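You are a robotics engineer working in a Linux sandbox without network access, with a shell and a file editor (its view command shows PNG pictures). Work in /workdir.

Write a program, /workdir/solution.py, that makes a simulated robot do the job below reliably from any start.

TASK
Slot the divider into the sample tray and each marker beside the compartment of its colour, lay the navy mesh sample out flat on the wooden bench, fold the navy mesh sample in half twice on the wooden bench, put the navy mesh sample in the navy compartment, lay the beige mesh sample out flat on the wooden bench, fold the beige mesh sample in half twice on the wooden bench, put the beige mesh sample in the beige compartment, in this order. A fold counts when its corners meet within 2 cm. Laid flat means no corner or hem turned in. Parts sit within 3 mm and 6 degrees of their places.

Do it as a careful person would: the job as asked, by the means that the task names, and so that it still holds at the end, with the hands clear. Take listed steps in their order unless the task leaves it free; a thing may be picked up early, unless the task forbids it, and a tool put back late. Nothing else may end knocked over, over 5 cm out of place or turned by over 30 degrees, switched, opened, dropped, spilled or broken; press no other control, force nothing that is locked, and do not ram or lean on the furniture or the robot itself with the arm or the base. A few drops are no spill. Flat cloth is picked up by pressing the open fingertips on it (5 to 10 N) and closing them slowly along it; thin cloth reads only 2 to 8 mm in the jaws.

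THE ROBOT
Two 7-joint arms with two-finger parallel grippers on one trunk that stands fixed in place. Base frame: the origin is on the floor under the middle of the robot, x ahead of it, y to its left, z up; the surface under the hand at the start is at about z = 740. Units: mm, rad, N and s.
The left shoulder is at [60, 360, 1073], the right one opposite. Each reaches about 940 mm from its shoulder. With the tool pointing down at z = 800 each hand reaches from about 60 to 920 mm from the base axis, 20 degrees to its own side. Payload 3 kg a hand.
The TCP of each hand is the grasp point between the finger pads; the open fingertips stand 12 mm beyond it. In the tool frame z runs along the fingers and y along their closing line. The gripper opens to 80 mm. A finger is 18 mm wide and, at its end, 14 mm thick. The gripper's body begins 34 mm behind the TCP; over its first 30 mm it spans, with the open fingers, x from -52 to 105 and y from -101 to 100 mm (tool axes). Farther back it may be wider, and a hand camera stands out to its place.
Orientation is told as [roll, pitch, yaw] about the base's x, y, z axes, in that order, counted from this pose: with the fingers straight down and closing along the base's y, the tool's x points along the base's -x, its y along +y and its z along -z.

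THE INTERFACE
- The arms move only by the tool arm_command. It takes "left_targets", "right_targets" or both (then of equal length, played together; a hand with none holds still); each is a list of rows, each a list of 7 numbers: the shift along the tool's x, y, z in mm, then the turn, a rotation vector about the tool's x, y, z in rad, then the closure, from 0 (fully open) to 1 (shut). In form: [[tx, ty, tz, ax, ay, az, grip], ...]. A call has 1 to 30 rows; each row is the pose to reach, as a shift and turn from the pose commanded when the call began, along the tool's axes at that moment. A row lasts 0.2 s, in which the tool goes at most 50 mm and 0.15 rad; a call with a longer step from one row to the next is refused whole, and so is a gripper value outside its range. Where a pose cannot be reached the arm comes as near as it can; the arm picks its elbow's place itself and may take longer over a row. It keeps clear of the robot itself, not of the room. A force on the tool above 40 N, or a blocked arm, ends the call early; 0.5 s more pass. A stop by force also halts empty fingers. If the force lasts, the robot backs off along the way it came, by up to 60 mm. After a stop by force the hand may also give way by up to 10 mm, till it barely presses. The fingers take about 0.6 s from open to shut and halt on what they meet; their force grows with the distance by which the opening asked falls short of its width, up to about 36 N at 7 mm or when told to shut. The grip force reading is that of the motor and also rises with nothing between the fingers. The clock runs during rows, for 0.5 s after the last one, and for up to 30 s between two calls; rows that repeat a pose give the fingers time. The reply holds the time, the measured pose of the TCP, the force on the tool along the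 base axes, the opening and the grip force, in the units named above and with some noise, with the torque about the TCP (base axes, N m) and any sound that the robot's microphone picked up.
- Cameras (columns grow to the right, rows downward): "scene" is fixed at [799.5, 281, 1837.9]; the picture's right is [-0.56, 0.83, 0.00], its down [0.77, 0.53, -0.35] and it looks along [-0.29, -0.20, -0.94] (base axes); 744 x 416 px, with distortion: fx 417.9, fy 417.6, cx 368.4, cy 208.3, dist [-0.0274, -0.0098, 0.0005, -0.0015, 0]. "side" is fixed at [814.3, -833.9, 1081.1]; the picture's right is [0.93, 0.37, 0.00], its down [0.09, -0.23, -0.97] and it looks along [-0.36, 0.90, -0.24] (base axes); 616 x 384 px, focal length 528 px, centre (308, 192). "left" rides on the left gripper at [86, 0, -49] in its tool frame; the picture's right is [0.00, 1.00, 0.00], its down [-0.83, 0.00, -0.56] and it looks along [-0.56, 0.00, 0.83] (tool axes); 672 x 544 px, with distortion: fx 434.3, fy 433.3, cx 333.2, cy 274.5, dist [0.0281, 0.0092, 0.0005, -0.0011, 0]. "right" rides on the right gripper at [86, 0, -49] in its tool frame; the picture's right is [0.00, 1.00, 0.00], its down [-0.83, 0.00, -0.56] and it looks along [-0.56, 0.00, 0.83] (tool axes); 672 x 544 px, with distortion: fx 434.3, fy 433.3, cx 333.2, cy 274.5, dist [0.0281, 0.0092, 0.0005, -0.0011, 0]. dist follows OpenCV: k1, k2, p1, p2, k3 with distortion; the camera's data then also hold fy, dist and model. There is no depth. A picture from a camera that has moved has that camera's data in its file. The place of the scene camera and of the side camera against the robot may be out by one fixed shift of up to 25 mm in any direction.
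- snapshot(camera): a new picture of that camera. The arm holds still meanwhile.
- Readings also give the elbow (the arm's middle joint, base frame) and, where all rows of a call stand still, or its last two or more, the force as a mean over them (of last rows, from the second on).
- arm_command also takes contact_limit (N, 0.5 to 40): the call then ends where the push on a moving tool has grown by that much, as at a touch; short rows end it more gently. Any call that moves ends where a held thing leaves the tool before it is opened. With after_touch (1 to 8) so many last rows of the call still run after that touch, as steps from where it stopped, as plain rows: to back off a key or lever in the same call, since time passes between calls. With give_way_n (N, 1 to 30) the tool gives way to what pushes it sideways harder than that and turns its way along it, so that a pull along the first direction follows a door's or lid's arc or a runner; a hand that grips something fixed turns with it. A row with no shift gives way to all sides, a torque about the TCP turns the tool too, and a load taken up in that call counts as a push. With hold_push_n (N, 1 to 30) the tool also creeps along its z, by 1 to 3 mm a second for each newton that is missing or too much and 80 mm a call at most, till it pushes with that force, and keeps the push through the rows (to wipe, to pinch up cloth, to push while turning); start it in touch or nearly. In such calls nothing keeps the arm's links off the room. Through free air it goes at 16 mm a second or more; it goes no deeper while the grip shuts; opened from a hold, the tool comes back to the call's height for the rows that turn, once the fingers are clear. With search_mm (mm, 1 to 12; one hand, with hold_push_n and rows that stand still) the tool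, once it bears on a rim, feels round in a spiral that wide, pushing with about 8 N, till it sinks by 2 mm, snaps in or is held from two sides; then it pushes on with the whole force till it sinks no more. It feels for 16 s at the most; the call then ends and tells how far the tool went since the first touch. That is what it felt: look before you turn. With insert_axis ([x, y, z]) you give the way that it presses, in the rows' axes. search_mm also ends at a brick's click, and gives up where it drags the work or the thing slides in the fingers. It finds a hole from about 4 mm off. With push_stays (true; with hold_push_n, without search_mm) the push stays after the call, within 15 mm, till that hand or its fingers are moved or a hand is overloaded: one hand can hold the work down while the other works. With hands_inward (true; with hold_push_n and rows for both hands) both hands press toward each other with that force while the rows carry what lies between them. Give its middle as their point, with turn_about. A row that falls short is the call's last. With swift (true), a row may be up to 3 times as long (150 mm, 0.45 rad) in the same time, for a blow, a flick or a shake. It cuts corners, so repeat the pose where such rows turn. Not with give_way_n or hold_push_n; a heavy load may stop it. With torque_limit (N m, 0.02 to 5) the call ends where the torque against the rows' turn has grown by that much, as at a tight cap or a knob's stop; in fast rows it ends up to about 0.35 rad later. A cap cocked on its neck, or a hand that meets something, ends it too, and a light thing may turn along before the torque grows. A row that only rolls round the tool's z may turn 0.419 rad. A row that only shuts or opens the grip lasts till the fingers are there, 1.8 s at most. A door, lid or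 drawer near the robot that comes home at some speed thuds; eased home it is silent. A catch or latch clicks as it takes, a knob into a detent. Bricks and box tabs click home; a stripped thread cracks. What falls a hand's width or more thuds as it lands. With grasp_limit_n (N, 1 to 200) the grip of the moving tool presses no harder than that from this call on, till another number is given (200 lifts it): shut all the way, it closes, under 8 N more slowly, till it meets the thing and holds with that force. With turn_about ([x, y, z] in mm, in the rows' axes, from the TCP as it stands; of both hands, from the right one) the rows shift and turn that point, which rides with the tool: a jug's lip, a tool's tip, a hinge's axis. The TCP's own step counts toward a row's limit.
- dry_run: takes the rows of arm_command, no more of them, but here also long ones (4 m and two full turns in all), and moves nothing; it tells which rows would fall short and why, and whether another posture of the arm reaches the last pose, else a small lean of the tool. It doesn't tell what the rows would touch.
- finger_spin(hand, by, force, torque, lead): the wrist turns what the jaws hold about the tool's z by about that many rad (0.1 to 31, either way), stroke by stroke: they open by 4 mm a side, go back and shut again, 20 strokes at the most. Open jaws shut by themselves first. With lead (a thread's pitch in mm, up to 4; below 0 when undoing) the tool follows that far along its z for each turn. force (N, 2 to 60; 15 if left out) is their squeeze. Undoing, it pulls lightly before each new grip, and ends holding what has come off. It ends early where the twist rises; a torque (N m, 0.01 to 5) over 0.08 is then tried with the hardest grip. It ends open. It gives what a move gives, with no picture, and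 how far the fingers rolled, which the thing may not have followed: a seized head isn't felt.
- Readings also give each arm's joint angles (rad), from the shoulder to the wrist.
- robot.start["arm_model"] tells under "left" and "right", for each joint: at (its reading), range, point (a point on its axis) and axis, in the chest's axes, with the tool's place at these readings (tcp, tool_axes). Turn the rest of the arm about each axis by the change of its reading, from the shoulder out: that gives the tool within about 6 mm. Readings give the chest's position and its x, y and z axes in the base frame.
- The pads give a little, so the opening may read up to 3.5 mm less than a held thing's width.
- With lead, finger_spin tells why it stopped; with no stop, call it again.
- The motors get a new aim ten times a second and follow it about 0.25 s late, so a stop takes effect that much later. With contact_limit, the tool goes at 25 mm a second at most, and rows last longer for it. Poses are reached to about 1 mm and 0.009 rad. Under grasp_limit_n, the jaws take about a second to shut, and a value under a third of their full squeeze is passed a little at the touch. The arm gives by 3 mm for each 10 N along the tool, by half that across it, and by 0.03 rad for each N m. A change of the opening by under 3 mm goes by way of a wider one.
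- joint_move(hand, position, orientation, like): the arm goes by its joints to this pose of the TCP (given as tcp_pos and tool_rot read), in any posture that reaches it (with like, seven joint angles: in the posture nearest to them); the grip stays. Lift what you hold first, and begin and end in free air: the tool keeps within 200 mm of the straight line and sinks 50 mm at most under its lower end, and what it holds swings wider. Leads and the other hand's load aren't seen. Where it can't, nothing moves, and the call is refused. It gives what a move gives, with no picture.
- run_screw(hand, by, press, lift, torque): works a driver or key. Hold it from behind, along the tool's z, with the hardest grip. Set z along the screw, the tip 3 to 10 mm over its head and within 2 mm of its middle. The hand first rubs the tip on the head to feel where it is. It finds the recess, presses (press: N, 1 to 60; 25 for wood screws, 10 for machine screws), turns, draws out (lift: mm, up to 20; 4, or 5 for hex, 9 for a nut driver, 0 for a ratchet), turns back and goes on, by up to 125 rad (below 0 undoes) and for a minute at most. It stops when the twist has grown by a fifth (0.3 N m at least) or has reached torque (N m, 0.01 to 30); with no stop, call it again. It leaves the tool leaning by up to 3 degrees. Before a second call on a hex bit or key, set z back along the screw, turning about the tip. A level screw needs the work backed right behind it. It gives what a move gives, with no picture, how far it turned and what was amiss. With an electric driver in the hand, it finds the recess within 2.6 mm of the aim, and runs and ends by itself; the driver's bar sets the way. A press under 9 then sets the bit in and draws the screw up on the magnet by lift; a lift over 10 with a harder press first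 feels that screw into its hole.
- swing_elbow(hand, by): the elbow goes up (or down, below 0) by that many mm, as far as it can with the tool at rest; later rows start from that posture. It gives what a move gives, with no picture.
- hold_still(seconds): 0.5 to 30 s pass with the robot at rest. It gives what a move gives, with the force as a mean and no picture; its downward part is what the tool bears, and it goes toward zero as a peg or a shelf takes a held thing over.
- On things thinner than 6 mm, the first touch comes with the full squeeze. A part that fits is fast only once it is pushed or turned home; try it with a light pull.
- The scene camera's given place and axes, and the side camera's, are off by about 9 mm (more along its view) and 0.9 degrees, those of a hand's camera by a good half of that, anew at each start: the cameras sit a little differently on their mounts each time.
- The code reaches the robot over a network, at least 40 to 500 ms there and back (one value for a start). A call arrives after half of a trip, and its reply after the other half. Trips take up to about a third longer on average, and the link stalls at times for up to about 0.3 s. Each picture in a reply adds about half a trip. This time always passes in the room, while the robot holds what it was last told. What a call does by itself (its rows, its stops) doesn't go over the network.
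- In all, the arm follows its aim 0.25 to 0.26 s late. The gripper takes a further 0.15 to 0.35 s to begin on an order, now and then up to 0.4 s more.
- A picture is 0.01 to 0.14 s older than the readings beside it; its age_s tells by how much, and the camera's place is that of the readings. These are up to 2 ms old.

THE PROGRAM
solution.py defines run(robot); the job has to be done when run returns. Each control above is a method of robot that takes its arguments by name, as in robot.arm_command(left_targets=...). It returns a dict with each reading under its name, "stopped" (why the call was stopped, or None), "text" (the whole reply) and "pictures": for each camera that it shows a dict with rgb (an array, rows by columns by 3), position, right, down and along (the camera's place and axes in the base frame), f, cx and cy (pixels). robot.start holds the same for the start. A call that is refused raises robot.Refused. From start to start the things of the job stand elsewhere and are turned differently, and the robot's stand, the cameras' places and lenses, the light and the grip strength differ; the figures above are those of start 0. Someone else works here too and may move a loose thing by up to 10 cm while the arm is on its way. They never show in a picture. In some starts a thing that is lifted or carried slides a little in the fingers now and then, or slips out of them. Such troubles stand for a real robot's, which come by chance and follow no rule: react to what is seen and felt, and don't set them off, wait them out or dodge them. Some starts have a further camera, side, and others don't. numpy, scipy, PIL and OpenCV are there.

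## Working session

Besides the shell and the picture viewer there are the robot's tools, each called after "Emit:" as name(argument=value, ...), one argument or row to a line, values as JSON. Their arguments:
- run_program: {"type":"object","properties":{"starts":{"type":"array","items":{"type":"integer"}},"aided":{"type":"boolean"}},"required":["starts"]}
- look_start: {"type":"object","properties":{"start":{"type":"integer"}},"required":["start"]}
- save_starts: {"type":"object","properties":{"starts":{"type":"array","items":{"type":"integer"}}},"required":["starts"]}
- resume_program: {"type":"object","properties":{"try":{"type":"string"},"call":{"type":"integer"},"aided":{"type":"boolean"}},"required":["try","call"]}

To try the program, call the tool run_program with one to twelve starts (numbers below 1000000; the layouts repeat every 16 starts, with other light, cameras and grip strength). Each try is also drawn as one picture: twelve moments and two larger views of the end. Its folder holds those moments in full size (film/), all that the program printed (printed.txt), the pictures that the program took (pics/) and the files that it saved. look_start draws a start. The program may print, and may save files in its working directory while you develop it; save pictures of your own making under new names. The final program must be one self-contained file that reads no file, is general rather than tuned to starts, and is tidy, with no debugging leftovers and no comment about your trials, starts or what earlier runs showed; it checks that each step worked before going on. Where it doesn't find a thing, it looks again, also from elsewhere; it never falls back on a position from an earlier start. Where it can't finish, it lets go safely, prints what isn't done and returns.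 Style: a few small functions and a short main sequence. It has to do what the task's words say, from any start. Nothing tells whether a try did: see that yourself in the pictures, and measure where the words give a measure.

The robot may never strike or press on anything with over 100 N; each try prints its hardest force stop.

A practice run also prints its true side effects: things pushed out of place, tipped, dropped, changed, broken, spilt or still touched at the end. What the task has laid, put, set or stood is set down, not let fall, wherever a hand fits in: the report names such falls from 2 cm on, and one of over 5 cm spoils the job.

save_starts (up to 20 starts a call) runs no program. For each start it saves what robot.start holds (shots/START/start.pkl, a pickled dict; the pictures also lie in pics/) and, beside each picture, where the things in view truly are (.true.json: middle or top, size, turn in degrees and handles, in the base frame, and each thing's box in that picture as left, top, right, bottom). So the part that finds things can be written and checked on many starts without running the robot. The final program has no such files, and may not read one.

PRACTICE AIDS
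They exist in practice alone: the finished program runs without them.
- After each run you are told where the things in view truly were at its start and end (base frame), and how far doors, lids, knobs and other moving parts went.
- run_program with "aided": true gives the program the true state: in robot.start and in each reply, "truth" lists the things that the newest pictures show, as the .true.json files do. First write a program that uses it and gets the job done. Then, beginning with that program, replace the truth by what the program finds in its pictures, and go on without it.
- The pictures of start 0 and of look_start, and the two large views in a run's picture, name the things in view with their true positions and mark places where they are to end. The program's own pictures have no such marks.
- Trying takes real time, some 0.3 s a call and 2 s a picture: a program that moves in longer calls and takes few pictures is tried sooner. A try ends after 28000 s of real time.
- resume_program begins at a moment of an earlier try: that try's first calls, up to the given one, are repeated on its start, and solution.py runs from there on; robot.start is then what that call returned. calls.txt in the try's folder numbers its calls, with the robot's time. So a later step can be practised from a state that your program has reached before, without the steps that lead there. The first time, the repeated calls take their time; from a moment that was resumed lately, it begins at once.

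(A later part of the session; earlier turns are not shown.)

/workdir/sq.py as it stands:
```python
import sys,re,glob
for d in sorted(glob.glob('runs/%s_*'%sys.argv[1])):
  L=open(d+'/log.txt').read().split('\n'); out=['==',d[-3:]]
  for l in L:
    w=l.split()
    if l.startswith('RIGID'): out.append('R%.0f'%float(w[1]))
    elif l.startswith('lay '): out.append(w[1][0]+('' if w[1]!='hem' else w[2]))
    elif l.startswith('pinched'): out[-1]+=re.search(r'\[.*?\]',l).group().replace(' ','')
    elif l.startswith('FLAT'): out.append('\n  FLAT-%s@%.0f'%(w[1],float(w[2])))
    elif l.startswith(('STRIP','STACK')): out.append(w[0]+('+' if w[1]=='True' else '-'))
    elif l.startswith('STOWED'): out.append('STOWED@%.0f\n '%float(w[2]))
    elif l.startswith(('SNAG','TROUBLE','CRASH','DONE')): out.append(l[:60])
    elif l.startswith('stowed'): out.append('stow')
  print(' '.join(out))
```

```bash
cd /workdir && ls && wc -l lib/*.py && python3 sq.py 052
```

```text
calib.pkl
ci.py
drop.pkl
exp
fake.py
inh.py
kv.py
last.sh
lib
lib_033
lib_037
lib_045
lib_046
lib_047
lib_048
lib_050
lib_051
mk.sh
mont.py
ms.py
pics
pp.py
runs
sd.py
shots
sm.sh
solution.py
sq.py
src
stack5.pkl
start0
state5.pkl
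sub.py
sv.py
t0.py
t1.py
t10.py
t11.py
t12.py
t13.py
t14.py
t15.py
t16.py
t17.py
t18.py
t19.py
t2.py
t20.py
t21.py
t22.py
t23.py
t24.py
t25.py
t26.py
t27.py
t28.py
t29.py
t3.py
t30.py
t31.py
t32.py
t33.py
t34.py
t35.py
t36.py
t37.py
t38.py
t39.py
t4.py
t40.py
t41.py
t42.py
t43.py
t44.py
t5.py
t6.py
t7.py
t8.py
t9.py
t_tray.py
v
    85 lib/00_head.py
   168 lib/10_arms.py
   110 lib/20_view.py
   105 lib/30_rigid.py
    34 lib/35_tray.py
   138 lib/36_parts.py
    79 lib/40_grasp.py
   313 lib/50_cell.py
   259 lib/60_cloth.py
   602 lib/70_fold.py
    31 lib/80_main.py
    55 lib/dev.py
  1979 total
== 403 R381 w[5.0,3.8] t[0.0,6.8] t[8.7,11.8] w[0.0,6.0] w[0.0,6.7] w[0.0,3.5] w[0.0,3.4] w[0.0,7.8] w[8.5,7.6] w[4.5,1.5] w[4.3,11.8] d[4.6] w[4.8,5.2]
== 407 R924 w[8.9,6.6] t[7.0,7.4] w[4.6,4.9] w[4.2,0.1] w[4.4,6.0] s h-1[4.5,4.3] h-1[4.8,4.6] h-1[4.8,5.7]
== 410 R573 w[8.2,5.2] t[4.6,4.8] h-1[4.8,4.5] h1[4.6,4.3] 
  FLAT-navy@1184[4.9,4.4] STRIP+[12.1] STACK+[16.5][18.9][23.9]
== 411 R382 w[6.2,4.7] h-1[5.4,5.1] h1[0.0,4.3] w[5.3,5.0] 
  FLAT-navy@884[5.4,5.1] STRIP+[10.9] STACK+[16.7][18.4][16.5][17.9][19.2]
== 419 R393 w[8.5,4.1] h-1[4.0,4.6] 
  FLAT-navy@660[4.4,4.3] STRIP+[8.9] STACK+[15.2][14.4][16.2]
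== 423 R339 w[4.7,4.3] t[7.6,4.5] h-1[4.4,4.2] 
  FLAT-navy@685[4.6,4.7] STRIP+[11.6] STACK+[15.3]
== 426 R394 w[8.0,4.6] h-1[5.4,4.6] 
  FLAT-navy@680[9.2,4.5] STRIP+[11.7] STACK+[16.7][20.8][19.7][18.1][19.2][19.2]
== 427 R573 w[4.7,6.7] t[0.0,4.6] w[8.6,4.3] w[8.2,4.6] w w[4.1,3.5] d[5.2] w[5.3,4.2] s h-1[4.5,4.2] 
  FLAT-navy@1775[4.2,4.3]
== 435 R339 w[5.3,6.2] w[1.1,7.0] w[0.1,4.2] w[8.4,4.9] t[4.5,4.9] 
  FLAT-navy@865[4.3,4.2] STRIP+[11.4] STACK+[17.6][12.5][16.1][16.3][16.7][17.8]
== 439 R566 w[7.3,4.4] t[0.0,5.3] h-1[4.7,4.3] 
  FLAT-navy@943[4.9,4.5] STRIP+[9.2] STACK+[17.8][16.9][16.6][17.4]
== 442 R793 w[4.8,5.4] t[6.6,7.8] w[4.5,2.8] 
  FLAT-navy@1249[4.4,4.1] STRIP+[10.8] STACK+[15.5][18.6]
== 443 R351 w[4.8,4.9] h-1[4.9,4.5] 
  FLAT-navy@606[4.6,4.3] STRIP+[6.5][8.5] STACK+[14.1]
```

```bash
cd /workdir && cat lib/80_main.py && cat lib/70_fold.py
```

```text
# ---------------------------------------------------------------- the job

def clear_hands(arms):
    """Sets down whatever a hand still holds, and takes both hands out of the way."""
    for hand in HANDS:
        if arms.gap[hand] < 2 < arms.width(hand):
            arms.touch(hand, at(arms.pos(hand), BENCH + TIP + 8))
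        arms.move(hand, gap=min(80, arms.width(hand) + 30))
        arms.park(hand)


def run(robot):
    cell = Cell(robot)
    to_do = [f"slot the {name}" for name in NAME.values()] + [f"lay out, fold and stow the {colour} sample" for colour in COMPARTMENT]
    try:
        cell.survey_tray()
        cell.survey_left()
        for k, name in enumerate(NAME):
            cell.slot(name, list(NAME)[k + 1:])
            to_do.pop(0)
        log('RIGID', time.time() - robot.t0)
        folder = Folder(cell)
        to_do.append("check that the parts are still in their slots")
        for colour in COMPARTMENT:
            folder.finish(colour)
            to_do.pop(0)
        cell.check_parts()
        print("Done.")
    except (Trouble, robot.Refused) as why:
        print(f"Stopped: {why}. Not done: {'; '.join(to_do)}.")
    clear_hands(cell.arms)
# ---------------------------------------------------------------- pinching cloth

P = dict(side=32, free=36, aim=-4.5, try2=[(64, 12, 62, 9), (58, 14, 66, 10), (52, 12, 72, 10)], top=(42, 2.5),
         try4=[(73, 13, 76, 14), (68, 16, 78, 16), (62, 12, 78, 18)], short2=12, bias2=0, free4=(45, 14, 0, 0), tol1=17, tol2=17, tol3=19)
SHUT = 1.2
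FOLD_ASIDE = 75      # the folding is done this far to the left of where the sample lies flat
PATIENCE = 3000      # after so long, nothing new is begun
READING = {0: (2.2, 30), 1: (2.2, 7.7), 2: (7.7, 15), 4: (14, 30)}     # the jaws' opening with so many layers pinched


class Pinch(NamedTuple):
    point: np.ndarray       # where the open fingers come down
    yaw: float
    gap: float
    slide: np.ndarray       # the hand moves by this while it shuts, so that the inner finger stays put
    edges: np.ndarray = None    # a point on each edge of the corner that it goes by


class OpenEnd(NamedTuple):
    point: np.ndarray       # the outermost place of a fold's open corner
    legs: np.ndarray
    inset: np.ndarray       # how far the top layer's corner is inside it, along each leg
    offset: np.ndarray      # how far that corner is inside the lowest layer's
    humped: bool

    def meets(self, within):
        return not self.humped and span(self.offset) < within


def corner_pinch(corner, leg, yaw):
    """A pinch that closes along one leg of a corner, with the hand turned near to a yaw."""
    hem, side = corner.legs[leg], corner.legs[1 - leg]
    return Pinch(corner.point + P['side'] * hem + 15 * side, wrap(bearing(hem) - np.pi / 2, np.pi, yaw), 50, 19 * hem,
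                 corner.point + 25 * corner.legs)


def all_pinches(sample, missed):
    """Pinches at the corners and at smooth places near the outline, each with its worth; none near a missed one."""
    folded = sample.is_folded()
    pinches = [(100 + corner.clear, corner_pinch(corner, leg, 0)) for corner in sample.corners for leg in np.flatnonzero(corner.smooth)
               if corner.point[2] < BENCH + 8 or not folded]
    spots = grid(sample.middle, 280, 14)
    spots = spots[abs(sample.value(sample.depth, spots) - 41 - 16 * folded) < 19]
    for yaw in np.arange(-3, 3) * np.pi / 6:
        smooth = spots[sample.smooth(spots, np.tile(heading(yaw + np.pi / 2), (len(spots), 1)), 38)]
        pinches += [(np.clip(3 * (BENCH + 25 - spot[2]), 0, 60), Pinch(spot, yaw, 56 - 10 * folded, np.zeros(3)))
                    for spot in (sample.lifted(smooth) if len(smooth) else ())]
    return [(worth, pinch) for worth, pinch in pinches if sum(span(pinch.point, spot) < 35 for spot in missed) < 1 + (worth > 100)]


def thread_pairs(sample, missed, gap):
    """Pairs of pinches at the ends of long threads, the best first: low, and near a hem unless another lies under it."""
    pairs, wanted = [], 56 if sample.is_folded() else 15
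    for worth, ends, inward in sample.threads(max(wanted, 40)):
        slide = np.clip(span(*ends) / 2 - 109, 0, gap / 2 - 6)
        if all(span(end, spot) > 25 for end in ends for spot in missed):
            worth -= 0.5 * abs(sample.value(sample.depth, ends.mean(0)) - wanted) + 3 * ends[:, 2].sum()
            pairs.append((worth, [Pinch(end, bearing(way) - np.pi / 2, gap, slide * way) for end, way in zip(ends, inward)]))
    return [pair for _, pair in sorted(pairs, key=lambda pair: -pair[0])]


def wide_pairs(sample, missed, whim, random):
    """Pairs of pinches far apart, the best first: at corners and in line with the weave; whim varies the choice."""
    choices = all_pinches(sample, missed)
    points = np.reshape([pinch.point for _, pinch in choices], (-1, 3))
    worths = [worth for worth, _ in choices] + whim * np.sin(points @ heading(random.uniform(0, 7)) / 40 + random.uniform(0, 7))
    ways = (points - points[:, None]).T
    lengths, in_line = np.hypot(*ways[:2]), np.cos(4 * (bearing(ways) - sample.twist_at(points)))
    scores = np.triu(np.minimum(lengths, 340) + worths + worths[:, None] + 25 * (in_line + in_line.T)) * (lengths > 225)
    return [[choices[k][1] for k in divmod(index, len(choices))] for index in np.argsort(-scores, None)[:min(9000, np.count_nonzero(scores))]]


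def bulk(yaw, direction):
    """How far a hand stands out from its TCP in a direction."""
    x, y, _ = direction @ tool(yaw)
    return max(101 * abs(y) + 52 * abs(x), 105 * x + 45 * abs(y))


class Folder:
    """Lays out, folds and stows the samples, on the bare part of the bench to the left of the tray."""

    def __init__(self, cell):
        self.cell, self.arms = cell, cell.arms
        self.random = np.random.default_rng(0)
        rim = cell.tray[0] + lattice([-205, 205], [-155, 155], [0]) @ cell.tray[1].T
        self.side = rim[:, 1].max() + 218
        self.front = self.find_front(rim[:, 0].min())
        self.middle = vec(self.front + 207, self.side, BENCH)
        self.arms.parking["left"][:2] = self.front + 120, self.side + 465
        self.last_seen = {"navy": self.middle + [-30, 305, 0], "beige": self.middle + [260, 345, 0]}
        # An arm cannot fold tighter than 345 mm from its shoulder; nearer than that, the hands lean outward.
        aside = np.clip(self.arms.shoulder("left")[1] - abs(self.side) - 150, 0, 345)
        short = np.sqrt(345 ** 2 - aside ** 2) + self.arms.shoulder("left")[0] - self.front - 72
        self.lean = np.clip(short / 207, 0, 0.35)
        self.grips = {}
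        self.failed = []        # the hands whose last pinch missed
        log('zone', self.front, self.side, self.lean)

    def check_clock(self):
        if self.arms.now["time"] > PATIENCE:
            raise Trouble("the samples are taking too long")

    def find_front(self, beyond):
        """The x of the bench's front edge: the first long line on the robot's side of a given x."""
        line, xs = Shape([(vec(0, -300, 0), vec(0, 300, 0), UP, UP)], 8), np.arange(beyond - 15, beyond - 300, -1.0)
        for back in (0, 100, -60):
            view = self.arms.look("right", vec(beyond - back, self.side - 150, BENCH), 500, 0.05)
            if view:
                scores = line.score([view], *combine(lattice(xs, [self.side - 150], [BENCH]), yawed(np.arange(-3, 4) / 100)))
                scores = scores.reshape(len(xs), -1).max(1)
                if scores.max() > 0.55:
                    first = np.argmax(scores > 0.55)
                    return xs[first + scores[first:first + 6].argmax()]
        raise Trouble("the bench's edge was not found")

    def scan(self, colour, spot, distance, reach, yaw=0.0):
        """What pictures from above a spot show of a sample, or None."""
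        hand = "left" if spot[1] > self.side - 60 else "right"
        self.arms.park(OTHER[hand])
        views = self.arms.scan(hand, spot, distance, 0.12, -SIDE[hand] * yaw)
        sample = views and Sample(views, colour, spot, reach, spot[2])
        if sample and sample.area > 2000:
            show(sample, colour)
            return sample
        return None

    def see(self, colour, distance=490, height=3):
        """The whole sample from above; looks where it was last, then all over the bench."""
        spots = sorted(lattice((self.front + 150, self.front + 420), self.side + np.arange(-700, 400, 330), [BENCH]),
                       key=lambda spot: span(spot, self.last_seen[colour]))
        for spot in [self.last_seen[colour]] + spots:
            for far, yaw in ((distance, 0), (500, 0), (500, 1.3), (600, 0)):
                sample = self.scan(colour, at(spot, BENCH + height), far, 330, yaw)
                if (not sample or sample.area < 18000) and self.unsnag(colour):
                    return self.see(colour)
                if not sample:
                    break
                centred = far > 450 and span(spot, sample.middle) < 40
                spot = self.last_seen[colour] = sample.middle
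                if sample.whole or centred:
                    return sample
        raise Trouble(f"the {colour} sample was not found")

    def grip(self, yaw):
        return tool(yaw, self.lean * np.cos(yaw))

    def can_pinch(self, pinches):
        """Whether the hands reach these pinches, with their fingers on the bench and clear of the tray's walls."""
        walls = self.cell.obstacles(None)
        del walls[4:6]
        return all(pinch.point[0] - abs(np.sin(pinch.yaw)) * pinch.gap / 2 > self.front + 12
                   and clearance(at(pinch.point, BENCH + TIP + 8) + hand_points(pinch.gap) @ tool(pinch.yaw).T, walls).min() > 4
                   and all(self.arms.reaches(hand, at(pinch.point, z), self.grip(pinch.yaw)) for z in (BENCH + TIP, BENCH + 180))
                   for hand, pinch in pinches.items())

    def keeps_arms_apart(self, pinches):
        return self.arms.apart({hand: (at(pinch.point, BENCH + TIP), self.grip(pinch.yaw)) for hand, pinch in pinches.items()}) > 222

    def holding(self):
        return [hand for hand in HANDS if self.arms.gap[hand] < SHUT + 0.1 and self.arms.width(hand) > READING[0][0]]

    def still_there(self, hand, pinch, colour):
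        """Whether a look from just above shows the cloth where it is to be pinched."""
        near = Sample([self.arms.photo(hand)], colour, pinch.point, 130, pinch.point[2])
        if pinch.edges is None or not near.area:
            return near.value(near.mask, grid(pinch.point, 20, 10)).mean() > 0.3
        off = [np.linalg.norm((near.outline - point)[:, :2], axis=1).min() for point in pinch.edges]
        log('still', hand, np.array(off))
        return max(off) < 14

    def pinch(self, pinches, colour, force=6, layers=0):
        """Presses the open fingertips on the cloth and closes them along it.

        Tells whether every hand holds it, and by that many layers if a number is given.
        """
        arms, between = self.arms, np.mean([pinch.point for pinch in pinches.values()], 0)
        self.failed = list(pinches)
        for hand in HANDS:
            if hand not in pinches or any(span(arms.pos(hand), pinches[other].point) < 300 for other in pinches if other != hand):
                arms.park(hand)
        axes = {hand: tool(pinch.yaw) if layers > 1 else self.grip(pinch.yaw) for hand, pinch in pinches.items()}
        for hand, pinch in pinches.items():
            if not any(arms.travel(hand, at(pinch.point + aside, BENCH + height), axes[hand])
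                       for aside, height in (((pinch.point - between) * 0.35 + [30, 0, 0], 220), (vec(30, 0, 0), 220), (0, 180))):
                return False

        def over(height):
            return {hand: at(pinch.point, BENCH + height) - axes[hand][:, 2] * TIP for hand, pinch in pinches.items()}

        arms.glide({hand: [(pos - [20 * (layers > 1), 0, 0], axes[hand], 80)] for hand, pos in over(120).items()})
        if not all(self.still_there(hand, pinch, colour) for hand, pinch in pinches.items()):
            return False
        arms.glide({hand: [(pos, axes[hand], pinches[hand].gap)] for hand, pos in over(33).items()}, step=20)
        arms.glide({hand: [(pos, axes[hand])] for hand, pos in over(5 + 9 * self.lean).items()}, step=5, contact_limit=4)
        if any(arms.pos(hand)[2] > BENCH + TIP + 26 for hand in pinches):
            log('HIGH')
            self.release(pinches)
            return False
        arms.glide({hand: [(None,)] for hand in pinches}, rows=4, hold_push_n=force)
        arms.glide({hand: [(arms.pos(hand) + pinch.slide, None, SHUT)] for hand, pinch in pinches.items()}, rows=14, hold_push_n=force)
        log('pinched', [arms.width(hand) for hand in pinches], [arms.pos(hand).round().tolist() for hand in pinches], force, layers)
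        self.failed = [hand for hand in pinches if not READING[layers][0] < arms.width(hand) < READING[layers][1]]
        if not self.failed:
            return True
        back = {hand: -pinch.slide * (hand in self.holding()) for hand, pinch in pinches.items()}
        self.unpinch(back, max(pinch.gap for pinch in pinches.values()), 3)
        return False

    def release(self, hands, gap=50):
        """Opens the fingers and lifts the hands off."""
        arms = self.arms
        arms.glide({hand: [(None, None, gap)] for hand in hands})
        arms.glide({hand: [(arms.pos(hand) + UP * 30,), (arms.pos(hand) + UP * 170, None, 80)] for hand in hands}, step=25)

    def let_spring(self, outward, floor):
        """Opens the fingers so that the pleats spring out; one that stays standing is taken up and let go again."""
        arms = self.arms
        starts = {hand: arms.pos(hand) + 20 * way for hand, way in outward.items()}
        for _ in range(4):
            arms.glide({hand: [(None, None, 76)] for hand in starts})
            arms.glide({hand: [(pos,), (at(pos, floor + TIP + 15),), (None, None, SHUT)] for hand, pos in starts.items()}, step=25, rows=3)
            standing = self.holding()
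            log('spring', [arms.width(hand) for hand in starts])
            arms.glide({hand: [(at(pos - 4 * outward[hand], floor + TIP + 42),)] for hand, pos in starts.items()}, step=12)
            if not standing:
                break
        self.release(starts, 76)

    def unpinch(self, slides, gap, force):
        """The pinch in reverse: presses the fingertips on the cloth and opens them along it, which draws the pleat out."""
        arms = self.arms
        arms.glide({hand: [(None,)] for hand in slides}, rows=4, hold_push_n=force)
        arms.glide({hand: [(arms.pos(hand) + slide, None, gap)] for hand, slide in slides.items()}, rows=12, hold_push_n=force)
        self.release(slides, gap)

    def unsnag(self, colour):
        """If the sample has caught on an open finger: draws it out on the bench, holds it down with the other hand and pulls free."""
        arms = self.arms
        hand = next((hand for hand in HANDS if arms.pos(hand)[2] > BENCH + 200 and arms.photo(hand).cloth_at_fingers()), None)
< truncated lines 271-389 >
...])[:60]:
            for hand in sorted(HANDS, key=lambda hand: span(arms.shoulder(hand), pinch.point)):
                if self.can_pinch({hand: pinch}) and arms.reaches(hand, goal, self.grip(pinch.yaw)):
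                    log('drag', hand, low, pinch.point, goal)
                    if not self.pinch({hand: pinch}, colour, 3.5 if sample.is_folded() and len(missed) < 2 else 6, int(not low and len(missed) < 2)):
                        return [pinch.point]
                    start = arms.pos(hand)
                    middle = [start + UP * 20, vec(goal[0], start[1], BENCH + 55)] if low else \
                        [start + UP * 400, at(self.middle - way * [60, 190, 0], BENCH + 440)]
                    if arms.glide({hand: [(pos,) for pos in (*middle, goal)]}, step=30) and arms.pos(hand)[2] < BENCH + 45:
                        self.release([hand])
                    self.set_down()
                    self.last_seen[colour] = self.middle
                    return []
        if not missed:
            raise Trouble(f"the {colour} sample is out of reach")
        return []

    def slide(self, sample, hem, more=0):
        """Presses the open fingertips on the sample and slides it to the middle of the bare place, with a hem turned square."""
        arms, (a, b) = self.arms, (corner.point for corner in hem)
        turn = wrap(np.pi / 2 - bearing(b - a), np.pi) + more
        start, axes = sample.middle, [tool(-turn / 2), tool(turn / 2)]
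        goal = self.middle + [0, 35 - (yawed(turn) @ ((a + b) / 2 - start))[1], 0]
        for hand in sorted(HANDS, key=lambda hand: abs(span(arms.shoulder(hand), goal) - 520)):
            arms.park(OTHER[hand])
            if arms.reaches(hand, goal + UP * TIP, axes[1]) and arms.travel(hand, at(start, BENCH + 55), axes[0]):
                arms.touch(hand, at(start, BENCH + TIP + 4))
                arms.move(hand, rows=4, hold_push_n=5)
                arms.move(hand, at(goal, arms.pos(hand)[2]), axes[1], step=10, rows=20, hold_push_n=5)
                self.release([hand], 80)
                return

    def lay_by_hem(self, width, way):
        """Draws the hanging sample down onto the bare place, outward (1) or toward the robot (-1)."""
        if self.sweep([(way * x, z) for x, z in ((-187, 292), (-130, 272), (-75, 245), (20, 152), (105, 75))], width, step=24):
            self.land(self.middle + [135 * way, 0, 0], vec(0, 1, 0), vec(way, 0, 0), width, BENCH)

    def lay_flat(self, colour):
        """Spreads the sample out; returns the pinches for the hem by which it can be folded.

        By both corners of a long hem it falls flat. By the ends of a long thread it trails such a hem.
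        By any two places far apart, or by one corner, it mostly shows such a thread.
        """
        way, missed, spreads, slid = 1, [], 0, False
        while True:
            self.check_clock()
            sample = self.see(colour)
            near, _ = self.hem_pinches(sample, [-1], missed)
            if near and sample.is_flat() and span(sample.middle, self.middle) < 120:
                return near
            hem, way = (None, 0) if sample.is_folded() else self.hem_pinches(sample, [-way, way] if way else [-1, 1], missed)
            slid = not (slid or hem or sample.is_folded()) and span(sample.middle, self.middle) < 150 and bool(sample.long_hems())
            if slid:
                log('lay slide')
                self.slide(sample, sample.long_hems()[0])
                continue
            gap, force, layers = (50, 6, 1) if hem else (*P['top'], 1) if sample.is_folded() else (58, 6, 0) if missed else (50, 4, 1)
            pinches, threads, kind = hem, [] if hem else thread_pairs(sample, missed, gap), 'hem' if hem else 'thread'
            if not hem and spreads < 4 and sample.middle[1] > self.side - 205:
                pinches = self.first_workable(threads)
                off = span(sample.middle, self.middle)
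                if not pinches and off < (340 if sample.area < 0.7 * LONG * SHORT else 150) and not sample.is_folded():
                    pinches, force, layers, kind = self.first_workable(wide_pairs(sample, missed, 25 * spreads, self.random)), 6, 0, 'wide'
            log('lay', kind if pinches else 'drag', way, len(threads))
            if not pinches:
                miss = self.drag(sample, colour, missed, spreads > 0 or sample.area < 0.7 * LONG * SHORT)
                missed, spreads = (missed + miss, spreads) if miss else ([], 0)
            elif self.pinch(pinches, colour, force, layers * (len(missed) < 5)):
                taut = LONG - 2 * P['side'] - 36
                width = self.hang(pinches, (-185 * way, 350), taut) if hem else self.hang(pinches, (-140, 390), 470, 27)
                if hem and width > taut - 22:
                    self.lay_by_hem(width, way)
                elif width and self.sweep([(-170, 380), (-175, 320), (-110, 240), (15, 110), (120, 32)], width - 4, 27):
                    self.release(HANDS)
                self.set_down()
                self.last_seen[colour], missed, spreads = self.middle, [], spreads + (not hem)
            else:
                missed += [pinches[hand].point for hand in self.failed]

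    # ------------------------------------------------------------ folding

    def corner_below(self, hand, colour):
        """The corner of the lower half that lies before a hand, or None."""
        spot = at(self.arms.pos(hand) + [-50, 52 * SIDE[hand], 0], BENCH + 3)
        near = Sample([self.arms.photo(hand)], colour, spot, 130)
        corners = [corner for corner in near.corners if span(corner.point, spot) < 55 and corner.legs.sum(0) @ [1, -SIDE[hand], 0] > 1.9]
        log('below', hand, [(corner.point - spot)[:2].round().tolist() for corner in corners])
        return min(corners, key=lambda corner: corner.point[0]).point if corners else None

    def inspect(self, colour, lower, legs, layers, floor=BENCH):
        """Looks at a fold's open corner; None if there is none.

        Where the top layer hides the lowest, it goes by where that was seen before.
        """
        near = self.scan(colour, at(lower + legs.sum(0) * 20, floor + 3.6 * layers), 230, 110)
        if not near or not grown(near.mask, -25).any():
            return None
        legs = near.squared(lower, legs) if layers > 2 else legs
        level = min(np.percentile(near.height[grown(near.mask, -25)], 20), floor + 3.3 * layers + 1.5)
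        top, outer = near.top_corner(lower, legs), near.outer_corner(lower, legs)
        if outer is None:
            return None
        outer = near.lifted(outer, 5 * legs.sum(0))
        top = outer + 45 * legs.sum(0) if top is None else top
        beyond, expected = (top - outer) @ legs.T, (top - lower) @ legs.T
        hump = near.value(near.height, outer + lattice(*[np.arange(10, 96 - 10 * layers, 4)] * 2) @ legs).max() - level
        log('inspect', layers, 's%02d' % NSHOW[0], 'beyond', beyond.round(), 'exp', expected.round(), 'hump', round(hump), 'z', round(top[2] - floor), round(level - floor),
            'turn', round(np.degrees(bearing(legs[0]))))
        return OpenEnd(outer, legs, beyond, np.where(beyond > 3, beyond, np.minimum(beyond, expected)), hump > 15)

    def lower_corners(self, colour, width):
        """Brings the hem back over the lower half till both hands see its corners; returns them, or None."""
        corners = dict.fromkeys(HANDS)
        for place in ((-12, 80), (-34, 70)):
            if self.sweep([place], width, FOLD_ASIDE, step=20):
                corners = {hand: self.corner_below(hand, colour) if corner is None else corner for hand, corner in corners.items()}
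                if all(corner is not None for corner in corners.values()):
                    return list(corners.values()) if abs(span(*corners.values()) - LONG) < 15 else None
        return None

    def fold_first(self, colour, hem):
        """Hangs the flat sample by its near hem, lays the lower half out and brings the hem back over it.

        Returns the strip's open corners, the left one first, or None if they do not meet.
        """
        if not self.pinch(hem, colour):
            return None
        width = self.hang(hem, (-160, 310), 0, FOLD_ASIDE)
        self.last_seen[colour] = self.middle + [20, FOLD_ASIDE, 0]
        if width and self.sweep([(-158, 305), (-105, 278), (-45, 242), (75, 155), (58, 128)], width, FOLD_ASIDE, step=28):
            below = self.lower_corners(colour, width)
            if below:
                along = unit(below[0] - below[1])
                across = np.cross(along, UP)
                self.land(np.mean(below, 0) + across * 9.5 + along * P['aim'], along, -across, width, BENCH + 3)
                log('fold1', width, span(*below), *below, P['side'], P['free'])
                ends = [self.inspect(colour, corner, np.array([across, -SIDE[hand] * along]), 2) for hand, corner in zip(HANDS, below)]
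                return [end.point for end in ends] if all(end and end.meets(P['tol1']) for end in ends) else None
            if self.sweep([(60, 200), (185, 350)], width, step=25) and self.sweep([(185, 345)], width, rows=6):
                self.lay_by_hem(width, -1)
                self.last_seen[colour] = self.middle
        self.set_down()
        return None

    def pinch_end(self, hand, colour, corner, legs, layers, floor=BENCH):
        """Pinches all layers at the open end of a folded sample; returns the TCP's place along the corner's legs, or None."""
        for across, edge, gap, force in P['try%d' % layers]:
            slide = gap / 2 - 2.2 * layers
            pinch = Pinch(at(corner + [across, edge + gap / 2] @ legs, floor + 3.6 * layers), wrap(bearing(legs[0]), np.pi), gap,
                          legs[1] * slide, corner + 25 * legs)
            if self.pinch({hand: pinch}, colour, force, layers):
                return vec(across, edge + gap / 2 + slide)
            end = self.inspect(colour, corner, legs, layers, floor)
            if not end or span(end.inset) > P['tol%d' % (layers // 2)] or span(end.point, corner) > 25:
                break
            corner = end.point
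        return None

    def fold_second(self, colour, left, right):
        """Lays the strip's left half over its right half; returns the open corner and its legs, or None if the corners do not meet."""
        arms, along = self.arms, unit(left - right)
        legs = np.array([np.cross(along, UP), along])
        held = self.pinch_end("left", colour, left, legs * [[1], [-1]], 2)
        if held is None:
            return None
        start, axes = arms.pos("left"), arms.axes("left")
        end = at(right + (held + [P['bias2'], P['short2']]) @ legs, start[2])
        self.last_seen[colour] = right + [75, 95] @ legs
        way = ((.04, 22), (.25, 76), (.5, 135), (.62, 122), (.76, 85), (.88, 48), (.96, 34), (1, 28))
        way = [(start + (end - start) * share + UP * rise, axes) for share, rise in way]
        if not arms.glide({"left": way}, step=21) or arms.width("left") < 7:
            log('SLIPPED', arms.width("left"))
            if self.holding() and arms.glide({"left": way[-2::-1]}, step=25):
                self.release(["left"], 78)
            self.set_down()
            return None
        self.let_spring({"left": -along}, BENCH + 8)
        end = self.inspect(colour, right, legs, 4)
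        if end:
            whole = self.see(colour, 330, 13)
            log('fold2', (end.point - right) @ legs.T, 'sides', whole.sides(end.point, end.legs), 'box', vec(*whole.box()[3:]))
        oblique(self, colour, right)
        return end if end and end.meets(P['tol2']) else None

    def carry_stack(self, colour, corner, legs, floor, goal, home, new_floor):
        """Takes the folded sample by its open end and lays it with its open corner at a goal; tells whether it got there."""
        arms = self.arms
        held = self.pinch_end("right", colour, corner, legs, 4, floor)
        if held is None:
            return False
        start, axes = arms.pos("right"), tool(bearing(home[0]))
        high, back, tilt, spring = P['free4']
        end = at(goal + held @ home, start[2] + new_floor - floor)
        self.last_seen[colour] = goal + [75, 95] @ home
        way = [(start + legs[1] * along + UP * rise,) for along, rise in ((10, 40), (50, 140), (60, 210))]
        way += [(end + home[1] * along + UP * rise, axes) for along, rise in ((88, 210), (88, 112))]
        if not arms.glide({"right": way}, step=28) or not self.holding():
            self.set_down()
            return False
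        keep('hang%02d' % (NOB[0] + 1), arms.photo("right"))
        arms.glide({"right": [(end + home[1] * along + UP * rise, spin(-lean * home[0]) @ axes)
                              for along, rise, lean in ((48, 72, tilt / 2), (back + 8, high + 6, tilt), (back, high, tilt))]}, step=14)
        if spring:
            self.let_spring({"right": -1.9 * home[1]}, new_floor + 9)
        else:
            self.release(["right"], 80)
        return True

    def stow(self, colour, stack):
        """Lays the folded sample into its compartment; tells whether it lies there, still folded."""
        self.cell.check_tray()
        centre, frame = self.cell.tray
        home = frame.T[:2] * np.sign(frame[0, 0])
        goal = centre + frame @ COMPARTMENT[colour] - [78, 99] @ home
        for floor in (BENCH, BENCH + 6, BENCH + 6):
            if not self.carry_stack(colour, stack.point, stack.legs, floor, goal, home, BENCH + 6):
                return False
            sample = self.see(colour, 330, 19)
            inside = abs((sample.lifted(sample.outline[::10]) - centre) @ frame - COMPARTMENT[colour])[:, :2].max(0)
            stack = self.inspect(colour, goal, home, 4, BENCH + 6)
            log('stowed', inside, np.percentile(sample.height[sample.mask], [20, 50, 99]) - BENCH, stack and (stack.point - goal) @ home.T,
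                'sides', stack and sample.sides(stack.point, stack.legs), 'box', vec(*sample.box()[3:]))
            oblique(self, colour, goal)
            if not stack:
                return False
            if not stack.humped and span(stack.inset) < P['tol3'] and (inside < [100, 120]).all() \
                    and abs(sample.sides(stack.point, stack.legs)[1] - LONG / 2 - 1) < 8:
                return True
        return False

    def finish(self, colour):
        """Lays a sample flat, folds it twice and stows it; begins anew where a step comes out badly."""
        while True:
            hem = self.lay_flat(colour)
            log('FLAT', colour, time.time() - self.arms.robot.t0)
            strip = self.fold_first(colour, hem)
            log('STRIP', bool(strip))
            stack = strip and self.fold_second(colour, *strip)
            log('STACK', bool(stack))
            if stack and self.stow(colour, stack):
                log('STOWED', colour, time.time() - self.arms.robot.t0)
                return
```

```bash
cd /workdir && sed -n 238,362p lib/70_fold.py; cat exp/h1.py
```

```text
        arms = self.arms
        hand = next((hand for hand in HANDS if arms.pos(hand)[2] > BENCH + 200 and arms.photo(hand).cloth_at_fingers()), None)
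        if not hand:
            return False
        self.check_clock()
        log('SNAG', hand)
        other, out, spot = OTHER[hand], vec(0, SIDE[hand], 0), self.middle + [0, 40, 0]
        arms.park(other)
        arms.travel(hand, spot - out * 170 + UP * 400, tool())
        arms.move(hand, spot + out * 110 + UP * 35, step=25)
        if arms.travel(other, spot - out * 110 + UP * 70, tool()):
            arms.move(other, gap=30)
            arms.touch(other, spot - out * 110, limit=14)
        arms.touch(hand, arms.pos(hand) + out * 40 + UP * 90, limit=self.random.uniform(10, 25))
        self.release([other])
        self.last_seen[colour] = spot
        return True

    def set_down(self):
        """Lays the sample on the bench from wherever the hands hold it, and lets go."""
        arms = self.arms
        for goal in (self.middle + [80, 0, 0], self.middle, None, None):
            hands = self.holding()
            for hand in HANDS:
                if hand not in hands and arms.gap[hand] < 40:
                    arms.move(hand, gap=80)
                    arms.park(hand)
            if not hands:
                return
            between = np.mean([arms.pos(hand) for hand in hands], 0)
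            shift = at(between if goal is None else goal, BENCH + 32) - between
            if arms.glide({hand: [(arms.pos(hand) + shift * [0.8, 0.8, 0.5],), (arms.pos(hand) + shift,)] for hand in hands}, step=25) \
                    and all(arms.pos(hand)[2] < BENCH + 45 for hand in hands):
                break
        self.release(hands)

    # ------------------------------------------------------------ both hands together

    def width(self):
        return span(self.arms.pos("left"), self.arms.pos("right"))

    def sweep(self, way, width, aside=0, step=32, **options):
        """Takes both hands, side by side, through places given from the middle of the bare place, outward and up."""
        self.arms.glide({hand: [(self.middle + [x, aside + SIDE[hand] * width / 2, z], self.grips[hand]) for x, z in way] for hand in HANDS},
                        step=step, **options)
        return len(self.holding()) == 2 and all(abs(self.arms.pos(hand)[2] - BENCH - way[-1][1]) < 12 for hand in HANDS)

    def hang(self, pinches, place, most, aside=0):
        """Lifts the cloth in both hands and draws it taut, up to a width; returns how far apart they are, or 0 if one lost it."""
        arms, width = self.arms, self.width()
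        start, angle = (arms.pos("left") + arms.pos("right")) / 2, bearing(arms.pos("left") - arms.pos("right"))
        shift, turn, ways = self.middle + [place[0], aside, place[1]] - start, wrap(np.pi / 2 - angle), {}
        for hand, pinch in pinches.items():
            yaw = 0 if abs(pinch.yaw + turn) < 0.5 else pinch.yaw + turn
            ways[hand] = [(start + shift * [u, u, rise] + heading(angle + turn * u) * SIDE[hand] * width / 2,
                           spin([0, self.lean * u, 0]) @ tool(pinch.yaw + (yaw - pinch.yaw) * u, self.lean * np.cos(pinch.yaw) * (1 - u)))
                          for u, rise in ((0, 0.1), (0.3, 0.45), (0.65, 0.8), (1, 1))]
            self.grips[hand] = ways[hand][-1][1]
        held = arms.glide(ways, step=32) and len(self.holding()) == 2
        if held and most > width + 3:
            held = self.sweep([place], most, aside, step=4, contact_limit=2.5)
            log('taut', held, width, self.width())
            width = self.width() - 5 * bool(arms.now["stopped"])
        return width if held else 0

    def land(self, middle, along, forward, width, floor):
        """Brings a long hem down to just over its place and lets it go there."""
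        axes, h = self.grip(bearing(along) - np.pi / 2), P['free']

        def pose(hand, height, short):
            return at(middle + along * SIDE[hand] * width / 2 - forward * (short + 0.43 * (h - 20)), floor + height) - axes[:, 2] * TIP, axes

        self.arms.glide({hand: [pose(hand, *step) for step in ((h + 20, 13), (h + 3, 2), (h, 0))] for hand in HANDS}, step=8)
        self.let_spring({hand: along * SIDE[hand] for hand in HANDS}, floor)

    # ------------------------------------------------------------ laying flat

    def hem_pinches(self, sample, ways, missed=()):
        """Pinches for the ends of a long hem, and the first of these ways (1 is outward) that it can be laid by it."""
        for way in ways:
            for a, b in sample.long_hems():
                (left, left_leg), (right, right_leg) = [(a, 0), (b, 1)][::-way]
                yaw = wrap(bearing(left.point - right.point) - np.pi / 2)
                pinches = {"left": corner_pinch(left, left_leg, yaw), "right": corner_pinch(right, right_leg, yaw)}
                fresh = all(sum(span(pinch.point, spot) < 20 for spot in missed) < 2 for pinch in pinches.values())
                if abs(yaw) < 1.3 and fresh and self.can_pinch(pinches) and self.keeps_arms_apart(pinches):
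                    return pinches, way
        return None, 0

    def first_workable(self, pairs):
        """The first pair of pinches that the two hands can make together, or None."""
        far, close = {hand: [] for hand in HANDS}, []
        for pair in pairs:
            pair = sorted(pair, key=lambda pinch: -pinch.point[1])
            way = pair[0].point - pair[1].point
            if way[1] < 0.3 * span(way) or any(span(way, other) < 12 for other in close) \
                    or any(span(pinch.point, spot) < 12 for hand, pinch in zip(HANDS, pair) for spot in far[hand]):
                continue
            pair = {hand: pinch._replace(yaw=wrap(pinch.yaw, np.pi, bearing(way) - np.pi / 2 - 0.6 * SIDE[hand]))
                    for hand, pinch in zip(HANDS, pair)}
            room = span(*(pinch.point + pinch.slide for pinch in pair.values()))
            if room > 10 + sum(bulk(pinch.yaw, -SIDE[hand] * unit(way)) for hand, pinch in pair.items()):
                failing = [hand for hand in HANDS if not self.can_pinch({hand: pair[hand]})]
                if failing:
                    far[failing[0]].append(pair[failing[0]].point)
                elif self.keeps_arms_apart(pair):
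                    return pair
                else:
                    close.append(way)
        return None

    def drag(self, sample, colour, missed, shake_out):
        """Draws the sample by one hand onto the bare place: along the bench, or after lifting it till it hangs.

        Returns the place of the pinch if that missed.
        """
        arms, way = self.arms, self.middle - sample.middle
        low = way[1] < 205 and (span(way) > 150 or not shake_out)
        way = unit(way) if span(way) > 150 else heading(self.random.choice([-1, 1]) * np.pi / 2)
        goal = at(self.middle + [0, 25, 0] + way * [100, 170, 0], BENCH + 28)
        for _, pinch in sorted(all_pinches(sample, missed), key=lambda choice: -choice[1].point @ way * low - choice[0])[:60]:
            for hand in sorted(HANDS, key=lambda hand: span(arms.shoulder(hand), pinch.point)):
                if self.can_pinch({hand: pinch}) and arms.reaches(hand, goal, self.grip(pinch.yaw)):
                    log('drag', hand, low, pinch.point, goal)
                    if not self.pinch({hand: pinch}, colour, 3.5 if sample.is_folded() and len(missed) < 2 else 6, int(not low and len(missed) < 2)):
V4 = {'A': (56, 25, 0, 0), 'B': (45, 14, 0, 0), 'C': (45, 8, 0.3, 0), 'D': (40, 9, 0, 1)}
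def smooth_out(f, end, floor, how):
    arms, axes = f.arms, tool(bearing(end.legs[0]))
    if how == 'drag':
        spot = at(end.point + [60, 112] @ end.legs, floor + TIP + 12)
        arms.move('right', gap=60); axes = tool(bearing(end.legs[0]) + np.pi / 2)
        if arms.travel('right', spot + UP * 35, axes):
            arms.touch('right', spot); arms.move('right', rows=3, hold_push_n=4)
            arms.glide({'right': [(arms.pos('right') + end.legs[1] * 24,)]}, step=4, hold_push_n=4)
            f.release(['right'], 60)
    else:
        spot = at(end.point + [70, 68] @ end.legs, floor + TIP + 55)
        if arms.travel('right', spot, axes): f.let_spring({'right': -end.legs[1]}, floor + 9)
def measure(f, colour, tag, g, h, nf):
    whole = f.see(colour, 330, nf - BENCH + 13); end = f.inspect(colour, g, h, 4, nf)
    log('SHUTTLE', tag, NOB[0] + 1, nf - BENCH, end and (end.point - g) @ h.T, end and whole.sides(end.point, end.legs), vec(*whole.box()[3:]))
    oblique(f, colour, g)
    return end
def shuttle(f, colour, end, names):
    floor = BENCH; bench = (end.point.copy(), np.eye(3)[:2]); f.cell.check_tray()
    centre, frame = f.cell.tray; home = frame.T[:2] * np.sign(frame[0, 0])
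    for i, n in enumerate(names):
        goal = centre + frame @ COMPARTMENT[['navy', 'beige'][(i // 2 + startno() // 16) % 2]] - [78, 99] @ home
        P['free4'] = V4[n]
        g, h, nf = (goal, home, BENCH + 6) if floor == BENCH else (*bench, BENCH)
        if not f.carry_stack(colour, end.point, end.legs, floor, g, h, nf):
            log('SHUTTLE', n, 'nopinch'); return
        end = measure(f, colour, n, g, h, nf)
        for how in ('drag', 'spring')[::1 if (i + startno()) % 3 else -1]:
            if end and end.humped:
                smooth_out(f, end, nf, how); end = measure(f, colour, how, end.point + h[1] * 15 * (how == 'drag'), h, nf)
        if not end or span(end.inset) > 30 or end.humped: return
        floor = nf
@guarded
def run(robot):
    global LIMIT; LIMIT = 1900
    k = startno(); P.update(tol1=19, tol2=30, tol3=25); colour = 'navy'
    cell = Cell(robot); cell.survey_tray(); cell.survey_left()
    for j, name in enumerate(NAME): cell.slot(name, list(NAME)[j + 1:])
    log('RIGID', time.time() - robot.t0); f = Folder(cell)
    hem = f.lay_flat(colour)
    if k // 16 == 25:
        s = f.see(colour); f.slide(s, s.long_hems()[0], 1.5 if k % 2 else -1.5); hem = f.lay_flat(colour)
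    log('FLAT', colour, time.time() - robot.t0)
    strip = f.fold_first(colour, hem); log('STRIP', bool(strip))
    stack = strip and f.fold_second(colour, *strip); log('STACK', bool(stack))
    j = [403, 407, 410, 411, 419, 423, 426, 427, 435, 439, 442, 443].index(k)
    if stack: shuttle(f, colour, stack, 'ABCD'[(j + j // 4) % 4] * 9)
```

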